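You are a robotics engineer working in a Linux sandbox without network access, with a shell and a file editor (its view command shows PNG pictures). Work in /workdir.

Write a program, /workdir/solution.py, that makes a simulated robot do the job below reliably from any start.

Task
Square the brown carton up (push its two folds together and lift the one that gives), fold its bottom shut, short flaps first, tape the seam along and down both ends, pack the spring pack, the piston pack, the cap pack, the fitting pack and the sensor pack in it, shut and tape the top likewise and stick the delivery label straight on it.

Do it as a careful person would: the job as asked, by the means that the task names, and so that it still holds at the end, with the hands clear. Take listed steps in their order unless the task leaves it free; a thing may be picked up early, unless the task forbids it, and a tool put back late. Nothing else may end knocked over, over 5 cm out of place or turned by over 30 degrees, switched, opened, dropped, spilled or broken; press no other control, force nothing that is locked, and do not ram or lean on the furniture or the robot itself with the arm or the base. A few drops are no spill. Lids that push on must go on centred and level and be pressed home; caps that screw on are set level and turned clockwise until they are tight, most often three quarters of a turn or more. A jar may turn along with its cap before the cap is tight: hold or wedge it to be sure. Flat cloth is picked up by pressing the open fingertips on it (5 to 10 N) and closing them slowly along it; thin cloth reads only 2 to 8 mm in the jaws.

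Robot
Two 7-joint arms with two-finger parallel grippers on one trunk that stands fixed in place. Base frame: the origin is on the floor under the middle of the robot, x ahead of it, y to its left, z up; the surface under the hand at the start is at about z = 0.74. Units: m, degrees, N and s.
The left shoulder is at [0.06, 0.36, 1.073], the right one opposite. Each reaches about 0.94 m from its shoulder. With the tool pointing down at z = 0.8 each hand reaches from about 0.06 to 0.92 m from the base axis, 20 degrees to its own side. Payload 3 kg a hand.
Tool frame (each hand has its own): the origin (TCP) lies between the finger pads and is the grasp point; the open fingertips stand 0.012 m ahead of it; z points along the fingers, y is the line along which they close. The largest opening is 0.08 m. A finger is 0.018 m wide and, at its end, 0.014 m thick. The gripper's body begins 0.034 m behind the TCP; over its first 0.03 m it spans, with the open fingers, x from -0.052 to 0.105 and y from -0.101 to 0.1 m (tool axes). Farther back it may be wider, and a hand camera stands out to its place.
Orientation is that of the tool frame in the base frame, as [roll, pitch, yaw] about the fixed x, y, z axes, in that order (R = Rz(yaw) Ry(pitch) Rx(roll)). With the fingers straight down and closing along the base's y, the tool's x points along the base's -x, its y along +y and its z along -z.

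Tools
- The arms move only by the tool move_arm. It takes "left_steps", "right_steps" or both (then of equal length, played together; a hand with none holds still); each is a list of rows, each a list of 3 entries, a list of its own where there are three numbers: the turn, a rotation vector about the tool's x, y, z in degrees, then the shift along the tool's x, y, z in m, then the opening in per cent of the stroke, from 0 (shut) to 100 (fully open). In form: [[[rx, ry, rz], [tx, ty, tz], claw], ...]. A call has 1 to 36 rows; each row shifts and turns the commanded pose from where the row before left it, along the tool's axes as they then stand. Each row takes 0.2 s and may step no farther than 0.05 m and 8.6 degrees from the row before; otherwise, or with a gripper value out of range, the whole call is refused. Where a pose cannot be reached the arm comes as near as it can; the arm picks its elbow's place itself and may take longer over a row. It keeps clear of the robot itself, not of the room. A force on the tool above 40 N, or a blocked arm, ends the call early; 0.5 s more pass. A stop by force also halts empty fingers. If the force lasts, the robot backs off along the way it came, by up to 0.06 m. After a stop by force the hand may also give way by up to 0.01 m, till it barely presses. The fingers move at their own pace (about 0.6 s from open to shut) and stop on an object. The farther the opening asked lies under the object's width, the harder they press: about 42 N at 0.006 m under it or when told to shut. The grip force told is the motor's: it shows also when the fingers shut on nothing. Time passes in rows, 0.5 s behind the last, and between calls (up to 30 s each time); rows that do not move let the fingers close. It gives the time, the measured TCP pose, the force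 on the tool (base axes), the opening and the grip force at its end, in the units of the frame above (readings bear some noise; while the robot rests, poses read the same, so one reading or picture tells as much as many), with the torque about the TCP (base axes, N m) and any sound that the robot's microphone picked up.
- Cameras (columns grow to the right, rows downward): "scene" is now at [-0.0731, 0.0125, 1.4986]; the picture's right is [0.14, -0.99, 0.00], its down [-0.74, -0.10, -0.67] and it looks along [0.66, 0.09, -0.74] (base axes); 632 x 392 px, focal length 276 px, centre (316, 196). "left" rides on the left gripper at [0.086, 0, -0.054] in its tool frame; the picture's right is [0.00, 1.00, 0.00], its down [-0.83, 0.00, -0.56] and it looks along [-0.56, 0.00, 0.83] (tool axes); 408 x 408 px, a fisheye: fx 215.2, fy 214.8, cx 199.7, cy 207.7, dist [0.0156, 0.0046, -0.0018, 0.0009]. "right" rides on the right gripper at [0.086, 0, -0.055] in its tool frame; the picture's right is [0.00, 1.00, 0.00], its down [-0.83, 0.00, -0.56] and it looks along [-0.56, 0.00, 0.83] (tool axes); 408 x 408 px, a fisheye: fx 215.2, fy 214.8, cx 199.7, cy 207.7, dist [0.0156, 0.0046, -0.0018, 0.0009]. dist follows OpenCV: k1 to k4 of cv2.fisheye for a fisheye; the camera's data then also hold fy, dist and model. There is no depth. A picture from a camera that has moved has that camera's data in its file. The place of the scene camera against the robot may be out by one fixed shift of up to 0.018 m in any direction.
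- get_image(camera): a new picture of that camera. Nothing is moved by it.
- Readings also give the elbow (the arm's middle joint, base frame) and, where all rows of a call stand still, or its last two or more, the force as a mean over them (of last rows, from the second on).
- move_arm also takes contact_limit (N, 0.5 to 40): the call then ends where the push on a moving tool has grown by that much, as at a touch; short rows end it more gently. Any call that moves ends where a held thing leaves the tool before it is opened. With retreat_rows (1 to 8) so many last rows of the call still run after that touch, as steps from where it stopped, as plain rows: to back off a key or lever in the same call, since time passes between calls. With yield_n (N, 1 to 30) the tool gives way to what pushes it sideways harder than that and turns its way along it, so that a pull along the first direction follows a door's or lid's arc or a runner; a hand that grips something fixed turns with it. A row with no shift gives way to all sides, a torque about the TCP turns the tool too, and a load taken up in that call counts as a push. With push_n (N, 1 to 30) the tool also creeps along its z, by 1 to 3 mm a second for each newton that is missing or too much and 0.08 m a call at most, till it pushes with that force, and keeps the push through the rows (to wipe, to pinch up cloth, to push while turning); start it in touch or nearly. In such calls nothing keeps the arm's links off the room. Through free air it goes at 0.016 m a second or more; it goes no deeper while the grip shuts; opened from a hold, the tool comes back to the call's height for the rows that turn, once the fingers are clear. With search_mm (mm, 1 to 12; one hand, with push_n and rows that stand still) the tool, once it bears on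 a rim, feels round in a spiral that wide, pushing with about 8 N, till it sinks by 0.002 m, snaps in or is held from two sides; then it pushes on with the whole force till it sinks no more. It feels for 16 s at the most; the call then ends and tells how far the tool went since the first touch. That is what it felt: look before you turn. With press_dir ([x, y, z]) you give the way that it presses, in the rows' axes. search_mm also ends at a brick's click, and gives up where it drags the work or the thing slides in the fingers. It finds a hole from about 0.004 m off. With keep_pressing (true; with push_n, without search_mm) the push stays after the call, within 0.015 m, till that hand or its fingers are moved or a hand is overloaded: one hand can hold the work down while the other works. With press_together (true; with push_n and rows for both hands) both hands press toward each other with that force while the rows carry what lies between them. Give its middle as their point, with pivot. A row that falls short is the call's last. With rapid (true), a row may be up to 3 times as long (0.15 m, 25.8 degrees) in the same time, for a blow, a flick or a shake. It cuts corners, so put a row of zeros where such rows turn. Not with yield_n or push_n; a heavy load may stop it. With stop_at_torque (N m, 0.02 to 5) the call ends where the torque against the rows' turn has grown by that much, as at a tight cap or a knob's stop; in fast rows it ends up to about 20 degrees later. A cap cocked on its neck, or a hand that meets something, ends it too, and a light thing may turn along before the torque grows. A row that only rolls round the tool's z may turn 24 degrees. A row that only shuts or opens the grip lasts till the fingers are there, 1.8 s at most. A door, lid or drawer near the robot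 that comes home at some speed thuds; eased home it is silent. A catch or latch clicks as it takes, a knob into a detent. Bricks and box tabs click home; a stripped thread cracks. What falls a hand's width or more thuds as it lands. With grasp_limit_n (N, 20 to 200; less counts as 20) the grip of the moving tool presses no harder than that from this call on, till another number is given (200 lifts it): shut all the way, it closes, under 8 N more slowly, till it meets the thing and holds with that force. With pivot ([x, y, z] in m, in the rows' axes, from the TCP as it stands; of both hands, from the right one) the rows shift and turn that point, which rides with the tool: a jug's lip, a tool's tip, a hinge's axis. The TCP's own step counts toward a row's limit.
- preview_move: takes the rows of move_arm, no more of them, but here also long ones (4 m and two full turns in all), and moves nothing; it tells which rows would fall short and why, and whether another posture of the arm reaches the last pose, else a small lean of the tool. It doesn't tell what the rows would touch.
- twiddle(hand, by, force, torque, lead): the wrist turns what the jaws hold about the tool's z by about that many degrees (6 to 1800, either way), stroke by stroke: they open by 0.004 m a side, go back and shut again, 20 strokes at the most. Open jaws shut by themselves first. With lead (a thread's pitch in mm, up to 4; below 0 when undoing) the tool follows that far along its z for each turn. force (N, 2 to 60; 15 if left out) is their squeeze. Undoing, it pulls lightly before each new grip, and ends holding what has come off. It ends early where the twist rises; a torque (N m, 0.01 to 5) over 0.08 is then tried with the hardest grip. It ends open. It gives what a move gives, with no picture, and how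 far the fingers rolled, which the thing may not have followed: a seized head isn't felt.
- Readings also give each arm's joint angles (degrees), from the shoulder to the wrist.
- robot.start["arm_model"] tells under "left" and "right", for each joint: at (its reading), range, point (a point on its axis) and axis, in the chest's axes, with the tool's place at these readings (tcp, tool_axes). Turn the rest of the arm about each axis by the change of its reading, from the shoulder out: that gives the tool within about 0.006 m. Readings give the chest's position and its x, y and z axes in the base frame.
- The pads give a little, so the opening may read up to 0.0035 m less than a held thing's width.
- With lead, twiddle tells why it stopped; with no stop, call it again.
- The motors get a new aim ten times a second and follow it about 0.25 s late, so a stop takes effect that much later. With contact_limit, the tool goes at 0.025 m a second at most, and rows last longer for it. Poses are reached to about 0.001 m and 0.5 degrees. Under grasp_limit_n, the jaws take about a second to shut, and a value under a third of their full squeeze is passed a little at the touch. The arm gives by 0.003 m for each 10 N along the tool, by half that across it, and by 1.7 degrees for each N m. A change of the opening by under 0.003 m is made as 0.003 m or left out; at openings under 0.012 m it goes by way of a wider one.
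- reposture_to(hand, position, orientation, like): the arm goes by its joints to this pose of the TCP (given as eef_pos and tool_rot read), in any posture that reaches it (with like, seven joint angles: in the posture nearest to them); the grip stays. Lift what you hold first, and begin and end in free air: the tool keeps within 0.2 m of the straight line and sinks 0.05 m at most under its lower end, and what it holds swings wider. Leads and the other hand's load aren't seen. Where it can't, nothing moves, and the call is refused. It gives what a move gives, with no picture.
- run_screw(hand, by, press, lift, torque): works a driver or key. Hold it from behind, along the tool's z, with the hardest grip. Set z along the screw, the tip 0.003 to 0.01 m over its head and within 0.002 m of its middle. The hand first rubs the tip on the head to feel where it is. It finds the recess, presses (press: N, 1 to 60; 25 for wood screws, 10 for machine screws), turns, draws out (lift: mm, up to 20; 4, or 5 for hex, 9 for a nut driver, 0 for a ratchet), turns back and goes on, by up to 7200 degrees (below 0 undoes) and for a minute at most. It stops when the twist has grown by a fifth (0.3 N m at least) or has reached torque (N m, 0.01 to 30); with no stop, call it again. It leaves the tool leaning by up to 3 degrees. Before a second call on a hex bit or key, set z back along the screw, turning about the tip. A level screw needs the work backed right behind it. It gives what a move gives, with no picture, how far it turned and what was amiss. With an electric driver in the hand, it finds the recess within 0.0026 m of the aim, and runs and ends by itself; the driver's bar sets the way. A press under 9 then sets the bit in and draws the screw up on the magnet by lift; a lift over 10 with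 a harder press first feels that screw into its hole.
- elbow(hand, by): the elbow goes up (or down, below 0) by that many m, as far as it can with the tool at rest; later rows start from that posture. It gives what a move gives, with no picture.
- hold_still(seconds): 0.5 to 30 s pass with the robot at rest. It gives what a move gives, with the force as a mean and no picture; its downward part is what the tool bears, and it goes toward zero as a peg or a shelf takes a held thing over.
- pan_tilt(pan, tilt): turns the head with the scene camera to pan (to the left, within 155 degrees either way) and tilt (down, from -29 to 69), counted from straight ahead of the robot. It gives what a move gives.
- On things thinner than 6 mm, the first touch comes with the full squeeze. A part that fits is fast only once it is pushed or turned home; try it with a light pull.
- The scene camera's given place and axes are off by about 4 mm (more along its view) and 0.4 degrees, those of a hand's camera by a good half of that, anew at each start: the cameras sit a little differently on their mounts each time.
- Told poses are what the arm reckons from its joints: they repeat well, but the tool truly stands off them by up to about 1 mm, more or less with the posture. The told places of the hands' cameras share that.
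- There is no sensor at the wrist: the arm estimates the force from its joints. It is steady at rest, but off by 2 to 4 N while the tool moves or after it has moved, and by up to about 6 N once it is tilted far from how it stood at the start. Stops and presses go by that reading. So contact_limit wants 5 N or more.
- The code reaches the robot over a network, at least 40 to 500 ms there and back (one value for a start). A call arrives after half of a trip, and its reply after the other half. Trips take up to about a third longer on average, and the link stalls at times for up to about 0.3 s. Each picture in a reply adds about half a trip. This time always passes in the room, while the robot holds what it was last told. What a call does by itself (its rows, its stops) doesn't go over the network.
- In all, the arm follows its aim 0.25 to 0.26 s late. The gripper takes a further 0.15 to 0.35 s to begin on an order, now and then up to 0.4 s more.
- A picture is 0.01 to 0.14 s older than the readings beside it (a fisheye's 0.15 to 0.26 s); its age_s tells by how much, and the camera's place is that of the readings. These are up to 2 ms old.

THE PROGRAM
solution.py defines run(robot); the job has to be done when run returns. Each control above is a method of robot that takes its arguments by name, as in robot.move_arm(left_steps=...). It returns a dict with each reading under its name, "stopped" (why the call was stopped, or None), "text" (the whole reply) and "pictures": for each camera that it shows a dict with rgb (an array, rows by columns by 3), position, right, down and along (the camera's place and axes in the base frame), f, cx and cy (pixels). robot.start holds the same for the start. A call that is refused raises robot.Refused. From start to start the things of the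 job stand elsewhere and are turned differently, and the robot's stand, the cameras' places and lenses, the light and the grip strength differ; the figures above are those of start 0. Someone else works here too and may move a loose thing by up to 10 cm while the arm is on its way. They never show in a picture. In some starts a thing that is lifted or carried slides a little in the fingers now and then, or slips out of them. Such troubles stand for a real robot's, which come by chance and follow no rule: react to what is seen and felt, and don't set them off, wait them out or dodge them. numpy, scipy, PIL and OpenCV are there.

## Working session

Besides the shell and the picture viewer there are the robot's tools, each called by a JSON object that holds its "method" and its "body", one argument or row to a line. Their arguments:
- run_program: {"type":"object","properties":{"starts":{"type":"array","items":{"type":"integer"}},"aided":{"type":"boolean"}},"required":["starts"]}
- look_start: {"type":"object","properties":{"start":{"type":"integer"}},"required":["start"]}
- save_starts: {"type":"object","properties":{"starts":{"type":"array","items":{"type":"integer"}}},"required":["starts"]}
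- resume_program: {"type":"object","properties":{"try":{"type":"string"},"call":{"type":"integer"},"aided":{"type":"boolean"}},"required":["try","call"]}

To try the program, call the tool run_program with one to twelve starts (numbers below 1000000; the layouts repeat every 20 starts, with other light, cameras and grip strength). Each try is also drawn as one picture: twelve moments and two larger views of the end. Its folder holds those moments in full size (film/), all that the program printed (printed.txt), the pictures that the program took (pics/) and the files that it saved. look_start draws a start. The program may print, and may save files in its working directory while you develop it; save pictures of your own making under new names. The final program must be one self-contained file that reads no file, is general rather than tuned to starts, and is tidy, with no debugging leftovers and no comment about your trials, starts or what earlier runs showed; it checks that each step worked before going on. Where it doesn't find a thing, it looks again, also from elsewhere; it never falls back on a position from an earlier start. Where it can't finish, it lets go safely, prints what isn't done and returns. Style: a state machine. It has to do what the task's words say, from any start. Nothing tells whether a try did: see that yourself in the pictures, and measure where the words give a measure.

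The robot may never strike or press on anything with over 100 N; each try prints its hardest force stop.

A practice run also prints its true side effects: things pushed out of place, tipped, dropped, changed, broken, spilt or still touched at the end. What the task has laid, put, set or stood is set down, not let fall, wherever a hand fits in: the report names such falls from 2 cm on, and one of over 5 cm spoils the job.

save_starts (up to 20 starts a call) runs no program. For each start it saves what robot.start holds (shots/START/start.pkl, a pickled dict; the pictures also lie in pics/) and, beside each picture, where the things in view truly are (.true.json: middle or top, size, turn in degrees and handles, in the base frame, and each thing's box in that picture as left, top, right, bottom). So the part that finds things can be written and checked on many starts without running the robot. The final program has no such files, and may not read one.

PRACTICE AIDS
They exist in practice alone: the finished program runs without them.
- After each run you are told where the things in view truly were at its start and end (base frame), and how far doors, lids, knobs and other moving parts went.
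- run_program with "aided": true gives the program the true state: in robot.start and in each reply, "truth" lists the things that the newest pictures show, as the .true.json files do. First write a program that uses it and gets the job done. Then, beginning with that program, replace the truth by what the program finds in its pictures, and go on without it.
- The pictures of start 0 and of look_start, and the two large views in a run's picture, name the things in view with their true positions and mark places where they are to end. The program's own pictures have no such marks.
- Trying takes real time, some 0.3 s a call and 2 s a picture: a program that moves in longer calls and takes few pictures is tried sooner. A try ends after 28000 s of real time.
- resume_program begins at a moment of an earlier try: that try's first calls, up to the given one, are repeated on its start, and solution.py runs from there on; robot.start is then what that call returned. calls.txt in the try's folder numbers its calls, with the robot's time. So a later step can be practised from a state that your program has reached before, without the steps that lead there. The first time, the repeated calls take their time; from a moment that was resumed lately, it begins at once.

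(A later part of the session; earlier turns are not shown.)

```bash
cd /workdir && cat src/30_arms.py src/40_scene.py
```

```text
# ------------------------------------------------------------------ motion

TWIST_MIDDLE = {"left": -45, "right": 45}


def swing_twist(hand, axes):
    """Splits an orientation into the lean of the fingers and the wrist's turn within its range."""
    axis = np.cross(-Z, axes[:, 2])
    size = np.linalg.norm(axis)
    swing = axis / max(size, 1e-9) * math.degrees(math.atan2(size, -axes[2, 2]))
    camera = turn(swing, -1) @ axes[:, 0]
    twist = math.degrees(math.atan2(-camera[1], -camera[0]))
    return np.append(swing, TWIST_MIDDLE[hand] + wrap(twist - TWIST_MIDDLE[hand]))


def between(hand, first, last, count):
    """Even steps from one pose to another that never wind the wrist past its range."""
    places = np.linspace(first.at, last.at, count + 1)[1:]
    angles = np.linspace(swing_twist(hand, first.axes), swing_twist(hand, last.axes), count + 1)[1:]
    opening = first.opening if last.opening is None else last.opening
    return [Pose(at, turn(a[:3], 1) @ turn(Z, a[3]) @ DOWN, opening) for at, a in zip(places, angles)]


def steps_needed(hand, first, last, step):
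    change = swing_twist(hand, last.axes) - swing_twist(hand, first.axes)
    turning = np.linalg.norm(change[:3]) + abs(change[3])
    return max(1, math.ceil(np.linalg.norm(last.at - first.at) / step), math.ceil(turning / 8.4))


def row(first, last):
    """The row of move_arm that leads from one pose to the next."""
    return [Rotation.from_matrix(first.axes.T @ last.axes).as_rotvec(degrees=True).tolist(),
            ((last.at - first.at) @ first.axes).tolist(), float(np.clip(100 * last.opening / OPEN, 0, 100))]


def deviation(first, last):
    turned = Rotation.from_matrix(first.axes.T @ last.axes).magnitude()
    return np.linalg.norm(first.at - last.at), math.degrees(turned)


class Trouble(Exception):
    """A step did not go as it should."""


class Arms:
    """Leads the hands through poses and keeps track of where they were last told to be."""

    def __init__(self, robot):
        self.robot, self.reading = robot, robot.start
        self.aims = {hand: self.pose(hand) for hand in HANDS}
        self.easy_posture = {hand: self.reading[f"{hand}_joint angles"] for hand in HANDS}
        self.casts = {}

    def pose(self, hand):
        axes = Rotation.from_euler("xyz", self.reading[f"{hand}_tool_rot"], degrees=True).as_matrix()
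        return Pose(vec(*self.reading[f"{hand}_eef_pos"]), axes, self.reading[f"{hand}_opening"])

    def force(self, hand):
        return vec(*self.reading[f"{hand}_ft_force"])

    def opening(self, hand):
        return self.reading[f"{hand}_opening"]

    def resync(self, hand):
        self.aims[hand] = self.pose(hand).opened(self.aims[hand].opening)

    def move(self, ways, step=0.045, **options):
        """Plays equally long lists of poses, given by hand. True if a contact limit ended it."""
        hands, stations = list(ways), list(zip(*ways.values()))
        while stations:
            steps = [tuple(self.aims[hand] for hand in hands)]
            for station in stations:
                legs = list(zip(hands, steps[-1], station))
                count = max(steps_needed(*leg, step * 1.01) for leg in legs)
                steps += zip(*(between(*leg, count) for leg in legs))
            if self.play(dict(zip(hands, zip(*steps[:37]))), options):
                return True
            stations = steps[37:]
        return False

    def lead(self, hand, *poses, **options):
        return self.move({hand: poses}, **options)

    def lead_both(self, way, **options):
        """Plays the poses that a function gives for the left (1) and the right (-1) side."""
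        return self.move({hand: way(SIDE[hand]) for hand in HANDS}, **options)

    def play(self, ways, options):
        rows = {f"{hand}_steps": [row(*leg) for leg in zip(way, way[1:])] for hand, way in ways.items()}
        self.aims.update({hand: way[-1] for hand, way in ways.items()})
        self.reading = self.robot.move_arm(**rows, **options)
        stop = self.reading["stopped"]
        short = [hand for hand in ways if any(f"{hand} hand out of reach" in key for key in self.reading)]
        misses = {hand: deviation(self.aims[hand], self.pose(hand)) for hand in HANDS}
        for hand, (shift, turned) in misses.items():
            strayed = np.linalg.norm(self.force(hand)) < 4 + 1000 * max(0, shift - 0.004) and (shift > 0.003 or turned > 2.5)
            if stop or hand in short or strayed:
                self.resync(hand)
        if stop and ("contact_limit" not in options or "left the tool" in stop):
            raise Trouble(stop)
        if not stop and any(misses[hand][0] > 0.02 or misses[hand][1] > 8 for hand in ways):
            raise Trouble("a hand did not get to its pose")
        return bool(stop)

    def wait(self, seconds):
        self.reading = self.robot.hold_still(seconds=seconds)

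    def jaws(self, hands, opening, force=200):
        """Opens or shuts the jaws and waits till they are there or hold something."""
        for _ in range(3):
            self.move({hand: [self.aims[hand].opened(opening)] * 3 for hand in hands}, grasp_limit_n=force)
            if all(abs(self.opening(hand) - opening) < 0.002 and opening > 0
                   or self.reading[f"{hand}_gripper_force"] > 12 for hand in hands):
                return

    def grip(self, hands, size, tolerance, force=200):
        self.jaws(hands, 0.0, force)
        if any(abs(self.opening(hand) - size) > tolerance for hand in hands):
            raise Trouble("the jaws did not close on what they were to hold")

    def ease(self, hand):
        """Brings an arm whose joints have drifted back to a plain, elbow-up posture."""
        joints = self.reading[f"{hand}_joint angles"]
        if abs(joints[2]) < 40 and abs(joints[4]) < 100 and joints[5] > 5:
            return
        try:
            self.reading = self.robot.reposture_to(
                hand=hand, position=self.reading[f"{hand}_eef_pos"],
                orientation=self.reading[f"{hand}_tool_rot"], like=self.easy_posture[hand])
        except self.robot.Refused:
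            self.reading = self.robot.elbow(hand=hand, by=0.15)
        self.resync(hand)

    def look(self, *hands):
        """A view from each of the hands, in which the other hand is masked as well."""
        self.move({hand: [self.aims[hand]] for hand in hands})
        views = []
        for hand in hands:
            self.resync(hand)
            view = View(self.robot.get_image(camera=hand)["pictures"][hand], self.pose(hand))
            view.hide(hand_faces(self.pose(HANDS[1 - HANDS.index(hand)]), HAND_PARTS))
            if hand not in self.casts:
                self.casts[hand] = view.table_cast()
            views.append(view.balance(self.casts[hand]))
        return views


# ---------------------------------------------------------------- planning

SHOULDER = {hand: vec(0.06, 0.36 * SIDE[hand], 1.073) for hand in HANDS}
WRIST, ARM_REACH = 0.207, 0.795         # wrist behind the TCP, and its reach from the shoulder


@functools.lru_cache
def hand_points(opening):
    """Points along the edges of all parts of a hand, in the tool's axes."""
    faces = hand_faces(Pose(vec(0, 0, 0), np.eye(3)), list(HAND_PARTS) + finger_parts(opening)).reshape(-1, 6, 4, 3)
    edges = [np.linspace(a, b, 2 + int(np.linalg.norm(b - a) / 0.02))
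             for face in faces[:, :4].reshape(-1, 4, 3) for a, b in zip(face, np.roll(face, 1, 0))]
    return np.unique(np.vstack(edges).round(4), axis=0)


def clearance(points, blocks):
    return min((block.clearance(points) for block in blocks), default=1.0)


def hand_clearance(pose, blocks):
    opening = OPEN if pose.opening is None else round(pose.opening, 3)
    return clearance(hand_points(opening) @ pose.axes.T + pose.at, blocks)


def stretch_margin(hand, pose):
    """How far the wrist stays inside the arm's reach."""
    return ARM_REACH - np.linalg.norm(pose.backed(WRIST).at - SHOULDER[hand])


def reach_margin(hand, pose):
    """Likewise, but none if the wrist would have to turn too far."""
    wrist = pose.backed(WRIST).at - SHOULDER[hand]
    twist = swing_twist(hand, pose.axes)[3] - math.degrees(math.atan2(wrist[1], wrist[0]))
    return stretch_margin(hand, pose) if abs(twist - TWIST_MIDDLE[hand]) < 155 else -1.0


def safest(options, margins, cost, enough):
    """Of the options whose margins all suffice the cheapest, else the one that lacks least."""
    best, best_margin = None, -math.inf
    for option in sorted(options, key=cost):
        margin = enough
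        for value in margins(option):
            margin = min(margin, value)
            if margin <= best_margin:
                break
        else:
            best, best_margin = option, margin
            if margin >= enough:
                break
    return best, best_margin


def spots(xs, ys, yaws):
    return [Spot(*values) for values in itertools.product(xs, ys, yaws)]


def spots_between(first, last, count):
    return [Spot(*values) for values in np.linspace(first, last, count + 1)[1:]]


class Scene:
    """Where the things on the table were last seen, and where there is room to work."""

    def __init__(self):
        self.area = self.leaflet = self.gun = self.label = None
        self.packs = {pack.name: pack for pack in PACKS}    # those not yet packed, in their order
        self.upset = set()                                  # those that may lie on another face
        self.carton = None                                  # its spot and its faces
        self.opening = self.work = self.taping = None       # where the carton is to be for each task

    def survey(self, views):
        """Finds all things and plans the work; True if they are all there."""
        area = table_area(views)
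        self.leaflet, flat = find_leaflet(views, area), find_flat(views)
        if not self.leaflet or not flat:
            return False
        self.area = area * (GROUND_X[:, None] < self.leaflet[0])
        self.carton = flat, flat_block(flat).faces()
        self.gun = find_gun(views, self.gun)
        self.label = find_label(views, self.area, self.label)
        if not self.gun or not self.label or len(self.find_packs(views, self.packs)) < len(self.packs):
            return False
        self.opening, self.work, self.taping = self.opening_spot(), self.work_spot(), self.taping_spot()
        return True

    def find_packs(self, views, names):
        """Looks for the named packs on the table and returns the names of those it finds."""
        views = [copy.copy(view) for view in views]

        def hide(*solids):
            for view, faces in itertools.product(views, solids):
                view.hide(faces)
        hide(*(block.faces() for block in (*gun_blocks(self.gun), *self.feeder_blocks())))
        if bounds(*self.carton).height[1] > 2 * FLAT[2]:
            hide(self.carton[1])
        found = []
        for name in sorted(names, key=lambda n: self.packs[n].colour == WHITE):
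            pack = self.packs[name]
            if pack.colour == WHITE:
                hide(*(other.block().faces() for other in self.packs.values() if other.spot and other != pack))
            pack = find_pack(views, pack.ways_to_lie() if name in self.upset else [pack], self.area)
            if pack and self.table_margin(pack.spot.point()[None]) > 0:
                self.packs[name] = pack
                found.append(name)
        return found

    def table_margin(self, points):
        """How far the points stay inside the table's usable part."""
        inside = cv2.distanceTransform(self.area.astype(np.uint8), cv2.DIST_L2, 3) * CELL
        cells = (points[:, 1::-1] - (GROUND_Y[0], GROUND_X[0])) / CELL
        return sample(inside, cells).min()

    def feeder_blocks(self):
        return [feeder_block(self.label), label_block(self.label, FEEDER[2])]

    def fixtures(self):
        """What has to stay in its place."""
        return self.feeder_blocks() + list(gun_blocks(self.gun)) + leaflet_blocks(*self.leaflet)

    def obstacles(self, but=None):
        packs = [pack.block() for pack in self.packs.values() if pack.spot and pack.name != but]
        return packs + [bounds(*self.carton)] + self.fixtures()

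    def opening_spot(self):
        """Where the flat carton has room to be opened."""
        fixtures, now = self.fixtures(), self.carton[0]

        def margins(flat):
            wall = wall_spot(flat)
            yield self.table_margin(wall.point()[None]) - 0.07
            yield reach_margin("left", fold_stop(wall, 2))
            for pose in (fold_nest(wall, 10, -0.015, 0.012), fold_stop(wall, 88, 0.01), fold_push(wall, 2, -0.008)):
                yield hand_clearance(pose, fixtures) + 0.004
            yield clearance(flat_block(flat).rim(0), fixtures)
            yield clearance(edge_points(lying_faces(wall, 122)).reshape(-1, 3), fixtures)
        options = spots(np.arange(0.56, 0.72, 0.01), np.arange(-0.36, -0.04, 0.005), (0, -8, 8))
        return safest(options, margins, lambda s: abs(s.x - 0.59) + abs(s.y - now.y) + 0.003 * abs(s.yaw), 0.015)[0]

    def work_spot(self):
        """Where the standing carton is folded, turned over and packed."""
        fixtures = self.fixtures()

        def margins(box):
            yield self.table_margin(box.point()[None]) - 0.085
            yield stretch_margin("left", packing_pose(box, PACKS[0], -0.042, -0.015, 0.007)) - 0.02
            for side in (1, -1):
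                for pose in (squeeze_pose(box.point(0.045, 0, 0.092), box, side, 0, 0.015),
                             squeeze_pose(box.point(-0.045, 0, 0.165), box, side, -180, 0.015),
                             squeeze_pose(box.point(0.05, 0, 0.168), box, side, -90, 0.015),
                             long_flap_pose(box, True, side, -42, 0.02), short_flap_pose(box, True, side, 0, 0.012)):
                    yield hand_clearance(pose, fixtures) + 0.005
            yield clearance(Standing(box, True, left=-45, right=-45).faces().reshape(-1, 3), fixtures) - 0.02
        options = spots(np.arange(0.55, 0.67, 0.01), np.arange(-0.3, -0.04, 0.01), (0,))
        return safest(options, margins, lambda s: s.distance(Spot(0.58, -0.18, 0)), 0.01)[0]

    def taping_spot(self):
        """Where the gun gets at both ends; the nearer the robot, the more the box has to turn."""
        fixtures = self.fixtures()

        def margins(box):
            yield self.table_margin(box.point(-0.078)[None]) - 0.01
            yield clearance(Standing(box, True, 90, 90, 90, 90).faces().reshape(-1, 3), fixtures) - 0.03
            far = roller_pose(box, True, 0.145, -0.055, 8)
            yield stretch_margin("right", far)
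            yield hand_clearance(far, leaflet_blocks(*self.leaflet)) + 0.005
            yield clearance(box.point(0.245, 0, 0.145)[None], fixtures) + 0.005
        options = [Spot(x, y, np.interp(x, [0.53, 0.65], [28, 16]))
                   for x in np.arange(0.53, 0.66, 0.01) for y in np.arange(-0.26, -0.1, 0.01)]
        return safest(options, margins, lambda s: s.distance(Spot(0.6, -0.2, 0)), 0.015)[0]

    def work_zones(self):
        """The room that the carton and the hands at work on it will take up, the open box's last."""
        way = [flat_block(spot) for spot in spots_between(self.carton[0], self.opening, 3)]
        return way + [Block(self.opening, (-0.135, 0.135), (-0.25, 0.255), (0, 0.001)),
                      Block(self.taping, (-0.17, 0.19), span(0.23), (0, 0.001)),
                      Block(self.work, (-0.17, 0.19), span(0.28), (0, 0.2))]

    def grasp(self, pack, blocks, for_packing):
        """The best way to take a pack, as (turn, tilt), or None."""
        def margins(option):
            pose = pack_grasp(pack, *option)
            yield reach_margin("left", pose)
            yield hand_clearance(pose, blocks)

        def cost(option):
            twist = swing_twist("left", pack_grasp(pack, *option).axes)[3]
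            return abs(option[1] - 10) + 30 * (option[0] % 180 > 0) + abs(twist) / 10
        turns = (0, 180) if for_packing or pack.length > 0.065 else (0, 90, 180, 270)
        tilts = (PACKING_TILT,) if for_packing else (0, PACKING_TILT, 40, -20)
        option, margin = safest(itertools.product(turns, tilts), margins, cost, 0.008)
        return option if margin > 0.003 else None

    def packable(self, pack, box_zone, moved=None):
        """Whether the pack can be taken when its turn comes, maybe with another one moved."""
        packs = {**self.packs, **({moved.name: moved} if moved else {})}
        later = list(packs.values())[list(packs).index(pack.name) + 1:]
        return bool(self.grasp(pack, [other.block() for other in later] + [box_zone] + self.fixtures(), True))

    def in_the_way(self, pack, zones):
        return any(zone.gap(pack.block()) < 0 for zone in zones) or not self.packable(pack, zones[-1])

    def staged(self, pack, grasp, zones):
        """The pack at a place outside the zones from which it can be packed, or None."""
        now, blocks = pack.spot, self.obstacles(pack.name)
        ready = [other for other in self.packs.values() if other != pack and not self.in_the_way(other, zones)]

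        def margins(moved):
            block, pose = moved.block(), pack_grasp(moved, *grasp)
            yield reach_margin("left", pose)
            yield hand_clearance(pose, blocks)
            yield min(zone.gap(block) for zone in zones[-4:])
            yield min(other.gap(block) for other in blocks + zones[:-4]) - 0.015
            yield self.table_margin(block.rim()) - 0.01
            for other in [moved] + ready:
                yield 1.0 if self.packable(other, zones[-1], moved) else -1.0
        places = [s for s in spots(np.arange(0.38, 0.86, 0.02), np.arange(-0.05, 0.5, 0.02), (0,))
                  if clearance(s.point()[None], zones + blocks) > 0.03 and self.table_margin(s.point()[None]) > 0.035]
        options = [pack.at(s._replace(yaw=now.yaw + turned)) for s in places for turned in range(-180, 180, 45)]
        moved, margin = safest(options, margins, lambda p: p.spot.distance(now) + abs(p.spot.yaw - now.yaw) / 1500, 0.008)
        return moved if margin > 0.003 else None

    def drag(self, pack):
        """The hand, the pose and the shift that draw a hemmed-in pack into the open, or None."""
        blocks = self.obstacles(pack.name)

        def has_room(shift):
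            block, halfway = pack.shifted(shift).block(), pack.shifted(shift / 2).block()
            return (self.table_margin(block.rim()) > 0.01 and min(other.gap(block) for other in blocks) > -0.003
                    and min(other.gap(halfway) for other in blocks if other.height[0] < 0.05) > -0.008)

        def margins(option):
            hand, pose, shift = option
            for share in (0, 1, 0.5):
                yield reach_margin(hand, pose.shifted(share * shift)) + 0.004
                yield hand_clearance(pose.shifted(share * shift), blocks)
        costs = {}
        for shift in (length * heading(way) for length in (0.035, 0.06, 0.09, 0.12) for way in range(60, 301, 20)):
            if has_room(shift):
                freed = self.grasp(pack.shifted(shift), blocks, False)
                if freed or shift[0] < -0.03:
                    costs[tuple(shift)] = shift[0] + 1.2 * np.linalg.norm(shift) + (not freed)
        touches = [(hand, drag_pose(pack, *angles)) for hand in HANDS
                   for angles in itertools.product(range(0, 360, 20), (90, -90), (10, 17))]
        options = [(hand, pose, vec(*shift)) for hand, pose in touches
                   if min(margins((hand, pose, vec(0, 0, 0)))) > 0.002 for shift in costs]
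        option, margin = safest(options, margins, lambda o: costs[tuple(o[2])], 0.008)
        return option if margin > 0.002 else None

    def route(self, hand, start, goal, load=0.0):
        """Up, across over all that stands on the table, and down; a load hangs so far below."""
        blocks = self.obstacles()
        for height in np.arange(min(max(start.at[2], goal.at[2]), 1.16), 1.17, 0.02):
            way = [start.at_height(height), goal.at_height(height)]
            poses = between(hand, *way, 12)
            below = np.array([p.at + 0.05 * heading(a) - load * Z for p in poses for a in range(0, 360, 45)])
            if min(hand_clearance(p, blocks) for p in poses) > 0.015 and (not load or clearance(below, blocks) > 0.01):
                break
        return way + [goal]
```

```bash
cd /workdir && sed -n 1,300p src/50_job.py
```

```text
# ----------------------------------------------------------------- the job

STEPS = ("squaring the carton up", "folding its bottom shut", "taping its bottom", "packing",
         "folding its top shut", "taping its top", "sticking the label on")
SURVEY = (((0.57, 0.12, 1.1), (0.57, -0.28, 1.1)), ((0.72, 0.2, 1.05), (0.72, -0.45, 1.05)),
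          ((0.7, -0.05, 1.07), (0.5, -0.5, 1.05)), ((0.5, 0.28, 1.05), (0.62, -0.2, 1.1)))
HOVER = 0.13                            # from this high a hand takes a last look at its target
TRIES = {"clear": 20, "pack": 20}       # how often a state may be entered; the others four times


class Job:
    """The state machine: each state does one step and returns the state to follow."""

    def __init__(self, robot):
        self.arms, self.scene = Arms(robot), Scene()
        self.wall, self.skew = None, 0.0    # the carton while it lies
        self.box = None                     # and once it stands
        self.packed = {}                    # where the packs lie in it, by name
        self.carrying = ()                  # the hands that bear a load
        self.has_gun = False
        self.done = 0                       # how many of the STEPS are done
        self.entries = collections.Counter()

    def run(self, state):
        """Goes through the states; one that meets trouble lets go and begins anew."""
        while state:
            self.entries[state.__name__] += 1
            if self.entries[state.__name__] > TRIES.get(state.__name__, 4):
                break
            try:
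                state = state()
            except (Trouble, self.arms.robot.Refused) as trouble:
                print(f"Trouble in state {state.__name__}: {trouble}")
                self.let_go()
        self.let_go()
        print("Not done: " + ", ".join(STEPS[self.done:]) if STEPS[self.done:] else "The job is done.")

    def finished(self, steps):
        if steps > self.done:
            self.done = steps
            self.entries.clear()

    # -- getting about

    def go(self, hand, goal, load=0.0):
        self.arms.lead(hand, *self.scene.route(hand, self.arms.aims[hand], goal, load))

    def go_both(self, goal):
        """Takes both hands to the poses that a function gives for each side."""
        self.arms.move({hand: self.scene.route(hand, self.arms.aims[hand], goal(SIDE[hand])) for hand in HANDS})

    def go_alone(self, hand, goal):
        """Takes one hand to a pose and the other one out of its way."""
        self.go_both(lambda side: goal if side == SIDE[hand] else aside_pose(side))

    def let_go(self):
        """Sets down whatever the hands bear, opens them and lifts them clear."""
        arms = self.arms
        for step in (self.return_gun, self.lower_load, self.release, lambda: self.go_both(aside_pose)):
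            try:
                step()
            except (Trouble, arms.robot.Refused) as trouble:
                print(f"Trouble in letting go: {trouble}")

    def lower_load(self):
        hands, self.carrying = self.carrying, ()
        if hands and all(self.arms.opening(hand) > 0.0015 for hand in hands):
            drop = min(self.arms.aims[hand].at[2] for hand in hands) - TABLE - 0.02
            self.arms.move({hand: [self.arms.aims[hand].shifted(-drop * Z)] for hand in hands}, contact_limit=7)

    def release(self):
        arms = self.arms
        for hand in HANDS:
            if arms.aims[hand].opening < arms.opening(hand) - 0.002:
                arms.jaws([hand], min(OPEN, arms.opening(hand) + 0.012))
        arms.move({hand: [arms.aims[hand].backed(0.03 * (arms.aims[hand].at[2] < 1.03))] for hand in HANDS}, step=0.015)

    # -- looking

    def look_round(self, places):
        self.arms.move({hand: [Pose(vec(*at), DOWN, OPEN)] for hand, at in zip(HANDS, places)})
        return self.arms.look(*HANDS)

    def see_carton(self, faces, guess, angles, spread):
        """Looks at the carton from both sides and fits a model to it; if need be, from elsewhere too."""
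        views = []
        for viewpoint in (guess, guess._replace(yaw=guess.yaw - 25), guess._replace(yaw=guess.yaw + 25)):
            self.go_both(lambda side: park_pose(viewpoint, side))
            for hand in HANDS:
                self.arms.ease(hand)
            views += self.arms.look(*HANDS)
            spot, values, quality = find_carton(views, faces, guess, angles, spread)
            if quality > 0.55:
                self.scene.carton = spot, faces(spot, *values)
                return spot, values
        raise Trouble("the carton was not found")

    def see_flat(self):
        return self.see_carton(lambda spot: flat_block(spot).faces(), self.scene.carton[0], (), ())[0]

    def see_lying(self, skew):
        self.scene.carton = self.wall, lying_faces(self.wall, skew)
        self.wall, (self.skew,) = self.see_carton(lying_faces, self.wall, [skew], [30])

    def expect_box(self, **changes):
        self.box = self.box._replace(**changes)
        self.scene.carton = self.box.spot, self.box.faces()

    def see_box(self, **changes):
        self.expect_box(**changes)
        upright = self.box.upright
        spot, angles = self.see_carton(lambda s, *a: Standing(s, upright, *a).faces(), self.box.spot, self.box[2:],
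                                       (8, 25, 25, 25))
        self.box = Standing(spot, upright, *angles)

    def see_pack(self, hand, pack):
        """Looks at a pack from where the hand is; it has to be about where it was thought to be."""
        if not self.scene.find_packs(self.arms.look(hand), [pack.name]):
            self.scene.packs[pack.name] = pack.at(None)
            raise Trouble(f"the {pack.name} is not where it was")
        return self.scene.packs[pack.name]

    def find_lost_packs(self):
        scene, views = self.scene, []
        for places in SURVEY + (None,):
            lost = [name for name, pack in scene.packs.items() if not pack.spot]
            if not lost:
                return
            if not places:
                raise Trouble(f"the {lost[0]} was not found")
            views += self.look_round(places)
            scene.find_packs(views, lost)

    # -- handling packs

    def pick(self, pack, grasp):
        """Takes a pack with the left hand; None if it turns out to lie elsewhere."""
        self.go_alone("left", pack_grasp(pack, *grasp).shifted(HOVER * Z))
        seen = self.see_pack("left", pack)
        if seen.spot.distance(pack.spot) > 0.008 or abs(seen.spot.yaw - pack.spot.yaw) > 8 or seen.height != pack.height:
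            return None
        pose = pack_grasp(seen, *grasp)
        self.scene.upset.add(pack.name)
        self.arms.lead("left", pose.shifted(0.03 * Z))
        if self.arms.lead("left", pose, contact_limit=10):
            raise Trouble(f"the fingers met something on their way to the {pack.name}")
        self.arms.grip(["left"], gripped_size(pack, grasp[0]) - 0.001, 0.005, 30)
        self.scene.packs[pack.name] = pack.at(None)
        self.carrying = ("left",)
        self.arms.lead("left", self.arms.aims["left"].shifted(0.02 * Z), step=0.01)
        return seen

    def restage(self, pack, grasp, moved):
        if not self.pick(pack, grasp):
            return
        pose = pack_grasp(moved, *grasp)
        self.go("left", pose.opened(None).shifted(0.025 * Z), pack.height)
        self.arms.lead("left", pose.opened(None).shifted(-0.001 * Z), contact_limit=7)
        self.arms.jaws(["left"], pose.opening)
        self.carrying = ()
        self.scene.packs[pack.name] = moved
        self.scene.upset.discard(pack.name)
        self.arms.lead("left", pose.shifted(HOVER * Z))
        self.see_pack("left", moved)

    def drag(self, pack, hand, pose, shift):
        self.go_alone(hand, pose.shifted(HOVER * Z))
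        error = self.see_pack(hand, pack).spot.point() - pack.spot.point()
        if np.linalg.norm(error) > 0.008:
            return
        pose = self.press(hand, pose.shifted(error))
        self.arms.lead(hand, pose.shifted(shift), step=0.01)
        self.scene.packs[pack.name] = pack.shifted(error + shift)
        self.arms.lead(hand, pose.shifted(shift + HOVER * Z))
        self.see_pack(hand, self.scene.packs[pack.name])

    def press(self, hand, pose):
        """Lowers the hand on what it should touch at the pose and presses on it lightly."""
        self.arms.lead(hand, pose.shifted(0.015 * Z))
        if not self.arms.lead(hand, pose.shifted(-0.007 * Z), contact_limit=6):
            raise Trouble("the fingers found nothing to press on")
        pose = pose.at_height(self.arms.aims[hand].at[2] - 0.003)
        self.arms.lead(hand, pose)
        return pose

    def make_room(self, packs, zones):
        """Moves one of the packs out of the way; False if none can be moved."""
        scene = self.scene
        for pack in packs:
            grasp = scene.grasp(pack, scene.obstacles(pack.name), False)
            moved = grasp and scene.staged(pack, grasp, zones)
            if moved:
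                self.restage(pack, grasp, moved)
                return True
        for pack in packs:
            plan = scene.drag(pack)
            if plan:
                self.drag(pack, *plan)
                return True
        return False

    # -- states: making room

    def survey(self):
        views = []
        for places in SURVEY:
            views += self.look_round(places)
            if len(views) > 2 and self.scene.survey(views):
                return self.clear
        raise Trouble("not all things were found")

    def clear(self):
        """Moves the packs that lie where the carton is to be worked on, one each time."""
        self.find_lost_packs()
        scene, zones = self.scene, self.scene.work_zones()
        if self.make_room([pack for pack in scene.packs.values() if scene.in_the_way(pack, zones)], zones):
            return self.clear
        return self.align

    def align(self):
        """Slides the flat carton to where it has room to open."""
        goal, flat = self.scene.opening, self.see_flat()
        leeway = self.entries["align"]
        if flat.distance(goal) < 0.004 * leeway and abs(flat.yaw - goal.yaw) < 1.5 * leeway:
            self.wall = wall_spot(flat)
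            return self.crack
        self.go_alone("right", flat_press(flat, 0.03))
        rise = self.press("right", flat_press(flat, 0)).at[2] - flat_press(flat, 0).at[2]
        self.arms.lead("right", *(flat_press(spot, rise) for spot in spots_between(flat, goal, 8)), step=0.01)
        self.scene.carton = goal, flat_block(goal).faces()
        return self.align

    # -- states: erecting the carton

    def crack(self):
        """Pushes the two folds together and lifts the one that gives."""
        wall, arms = self.wall, self.arms

        def hands(skew, depth, standoff=0.0):
            return lambda side: fold_stop(wall, 2, standoff) if side > 0 else fold_push(wall, skew, depth)
        self.go_both(lambda side: hands(2, -0.007, 0.006)(side).shifted(0.025 * Z))
        arms.lead_both(lambda side: [hands(2, -0.007, 0.006)(side)], step=0.01)
        for way in (((2, 0.015), (2, 0.026)), ((2.5, 0.026), (3, 0.026), (4, 0.026), (6, 0.026)),
                    ((10, 0.022), (20, 0.014), (30, 0.008), (45, 0.005), (30, 0), (15, 0), (10, -0.01))):
            arms.lead_both(lambda side: [hands(*stage)(side) for stage in way], step=0.006)
        arms.lead("left", fold_stop(wall, 2, 0.006))
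        self.see_lying(12)
        return self.square if self.skew > 5 else self.crack

    def square(self):
        """Raises the fold and bends the carton over past square, so that it stays open."""
        wall, skew, arms = self.wall, self.skew, self.arms
        self.go_both(lambda side: (fold_stop(wall, skew, 0.006) if side > 0 else fold_nest(wall, skew, -0.015, 0.012))
                     .shifted(0.025 * Z))
        arms.move({"left": [fold_stop(wall, skew, 0.006), fold_stop(wall, skew)],
                   "right": [fold_nest(wall, skew, -0.015, 0.012), fold_nest(wall, skew, 0, 0.012)]}, step=0.01)
        angles = sweep(skew, 90, 2)
        gaps = np.interp(angles, [10, 40, 80, 88], [0.012, 0.006, 0.005, 0.002])
        arms.move({"left": [fold_stop(wall, angle) for angle in angles],
                   "right": [fold_nest(wall, angle, 0.003, gap) for angle, gap in zip(angles, gaps)]})
        away = fold_stop(wall, 90, 0.008)
        arms.lead("left", away, away.at_height(1.05), aside_pose(1))

        def bent(angle, push, gap):
            slid = wall.shifted(-wall.left * np.interp(angle, [105, 133], [0, 0.04]))
            return fold_nest(slid, angle, push, gap, np.interp(angle, [110, 133], [15, 9]))
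        arms.lead("right", *(bent(angle, 0.002, 0.002) for angle in sweep(90, 133, 3)))
        arms.lead("right", bent(133, 0.002, 0.002).shifted(0.07 * Z), step=0.006)
        self.wall = wall.shifted(-0.025 * wall.left)
        self.see_lying(73)
        return self.stand if self.skew > 60 else self.square

    def stand(self):
        """Lifts the open sleeve by a bottom flap and stands it up, bottom uppermost."""
        wall, skew, arms, goal = self.wall, self.skew, self.arms, self.scene.work
        grip = hoist_pose(wall, skew)
        self.go_alone("left", grip.backed(0.05))
        arms.lead("left", grip, step=0.02)
        arms.grip(["left"], CARD, 0.002, 60)
        self.carrying = ("left",)
        standing = hanging_pose(goal, skew)
        way = [Pose(grip.at + (standing.at - grip.at) * angle / 90, turn(wall.left, angle) @ grip.axes)
               .at_height(TABLE + 0.24 * sin(angle) + 0.16 * cos(angle) + 0.045) for angle in range(0, 91, 15)]
        arms.lead("left", *way, standing.shifted(0.045 * Z), standing.shifted(0.02 * Z), step=0.025)
        arms.lead("left", standing, step=0.005)
        arms.jaws(["left"], 0.04)
        self.carrying = ()
        self.box = Standing(goal, False, skew)
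        return self.splay

    def splay(self):
        """Holds the carton square by its long flaps and bends these out of the short ones' way."""
        self.see_box()
        box, arms, goal = self.box, self.arms, self.scene.work

        def pinch(side, angle, spot=goal, skew=90.0):
            lift = np.interp(-angle, [30, 80], [0, 0.08]) * box.upright
            return pinch_pose(spot, box.upright, side, angle, skew, lift)
        first = {1: box.left, -1: box.right}
        self.go_both(lambda side: pinch(side, first[side], box.spot, box.skew).opened(0.04).backed(0.05))
```

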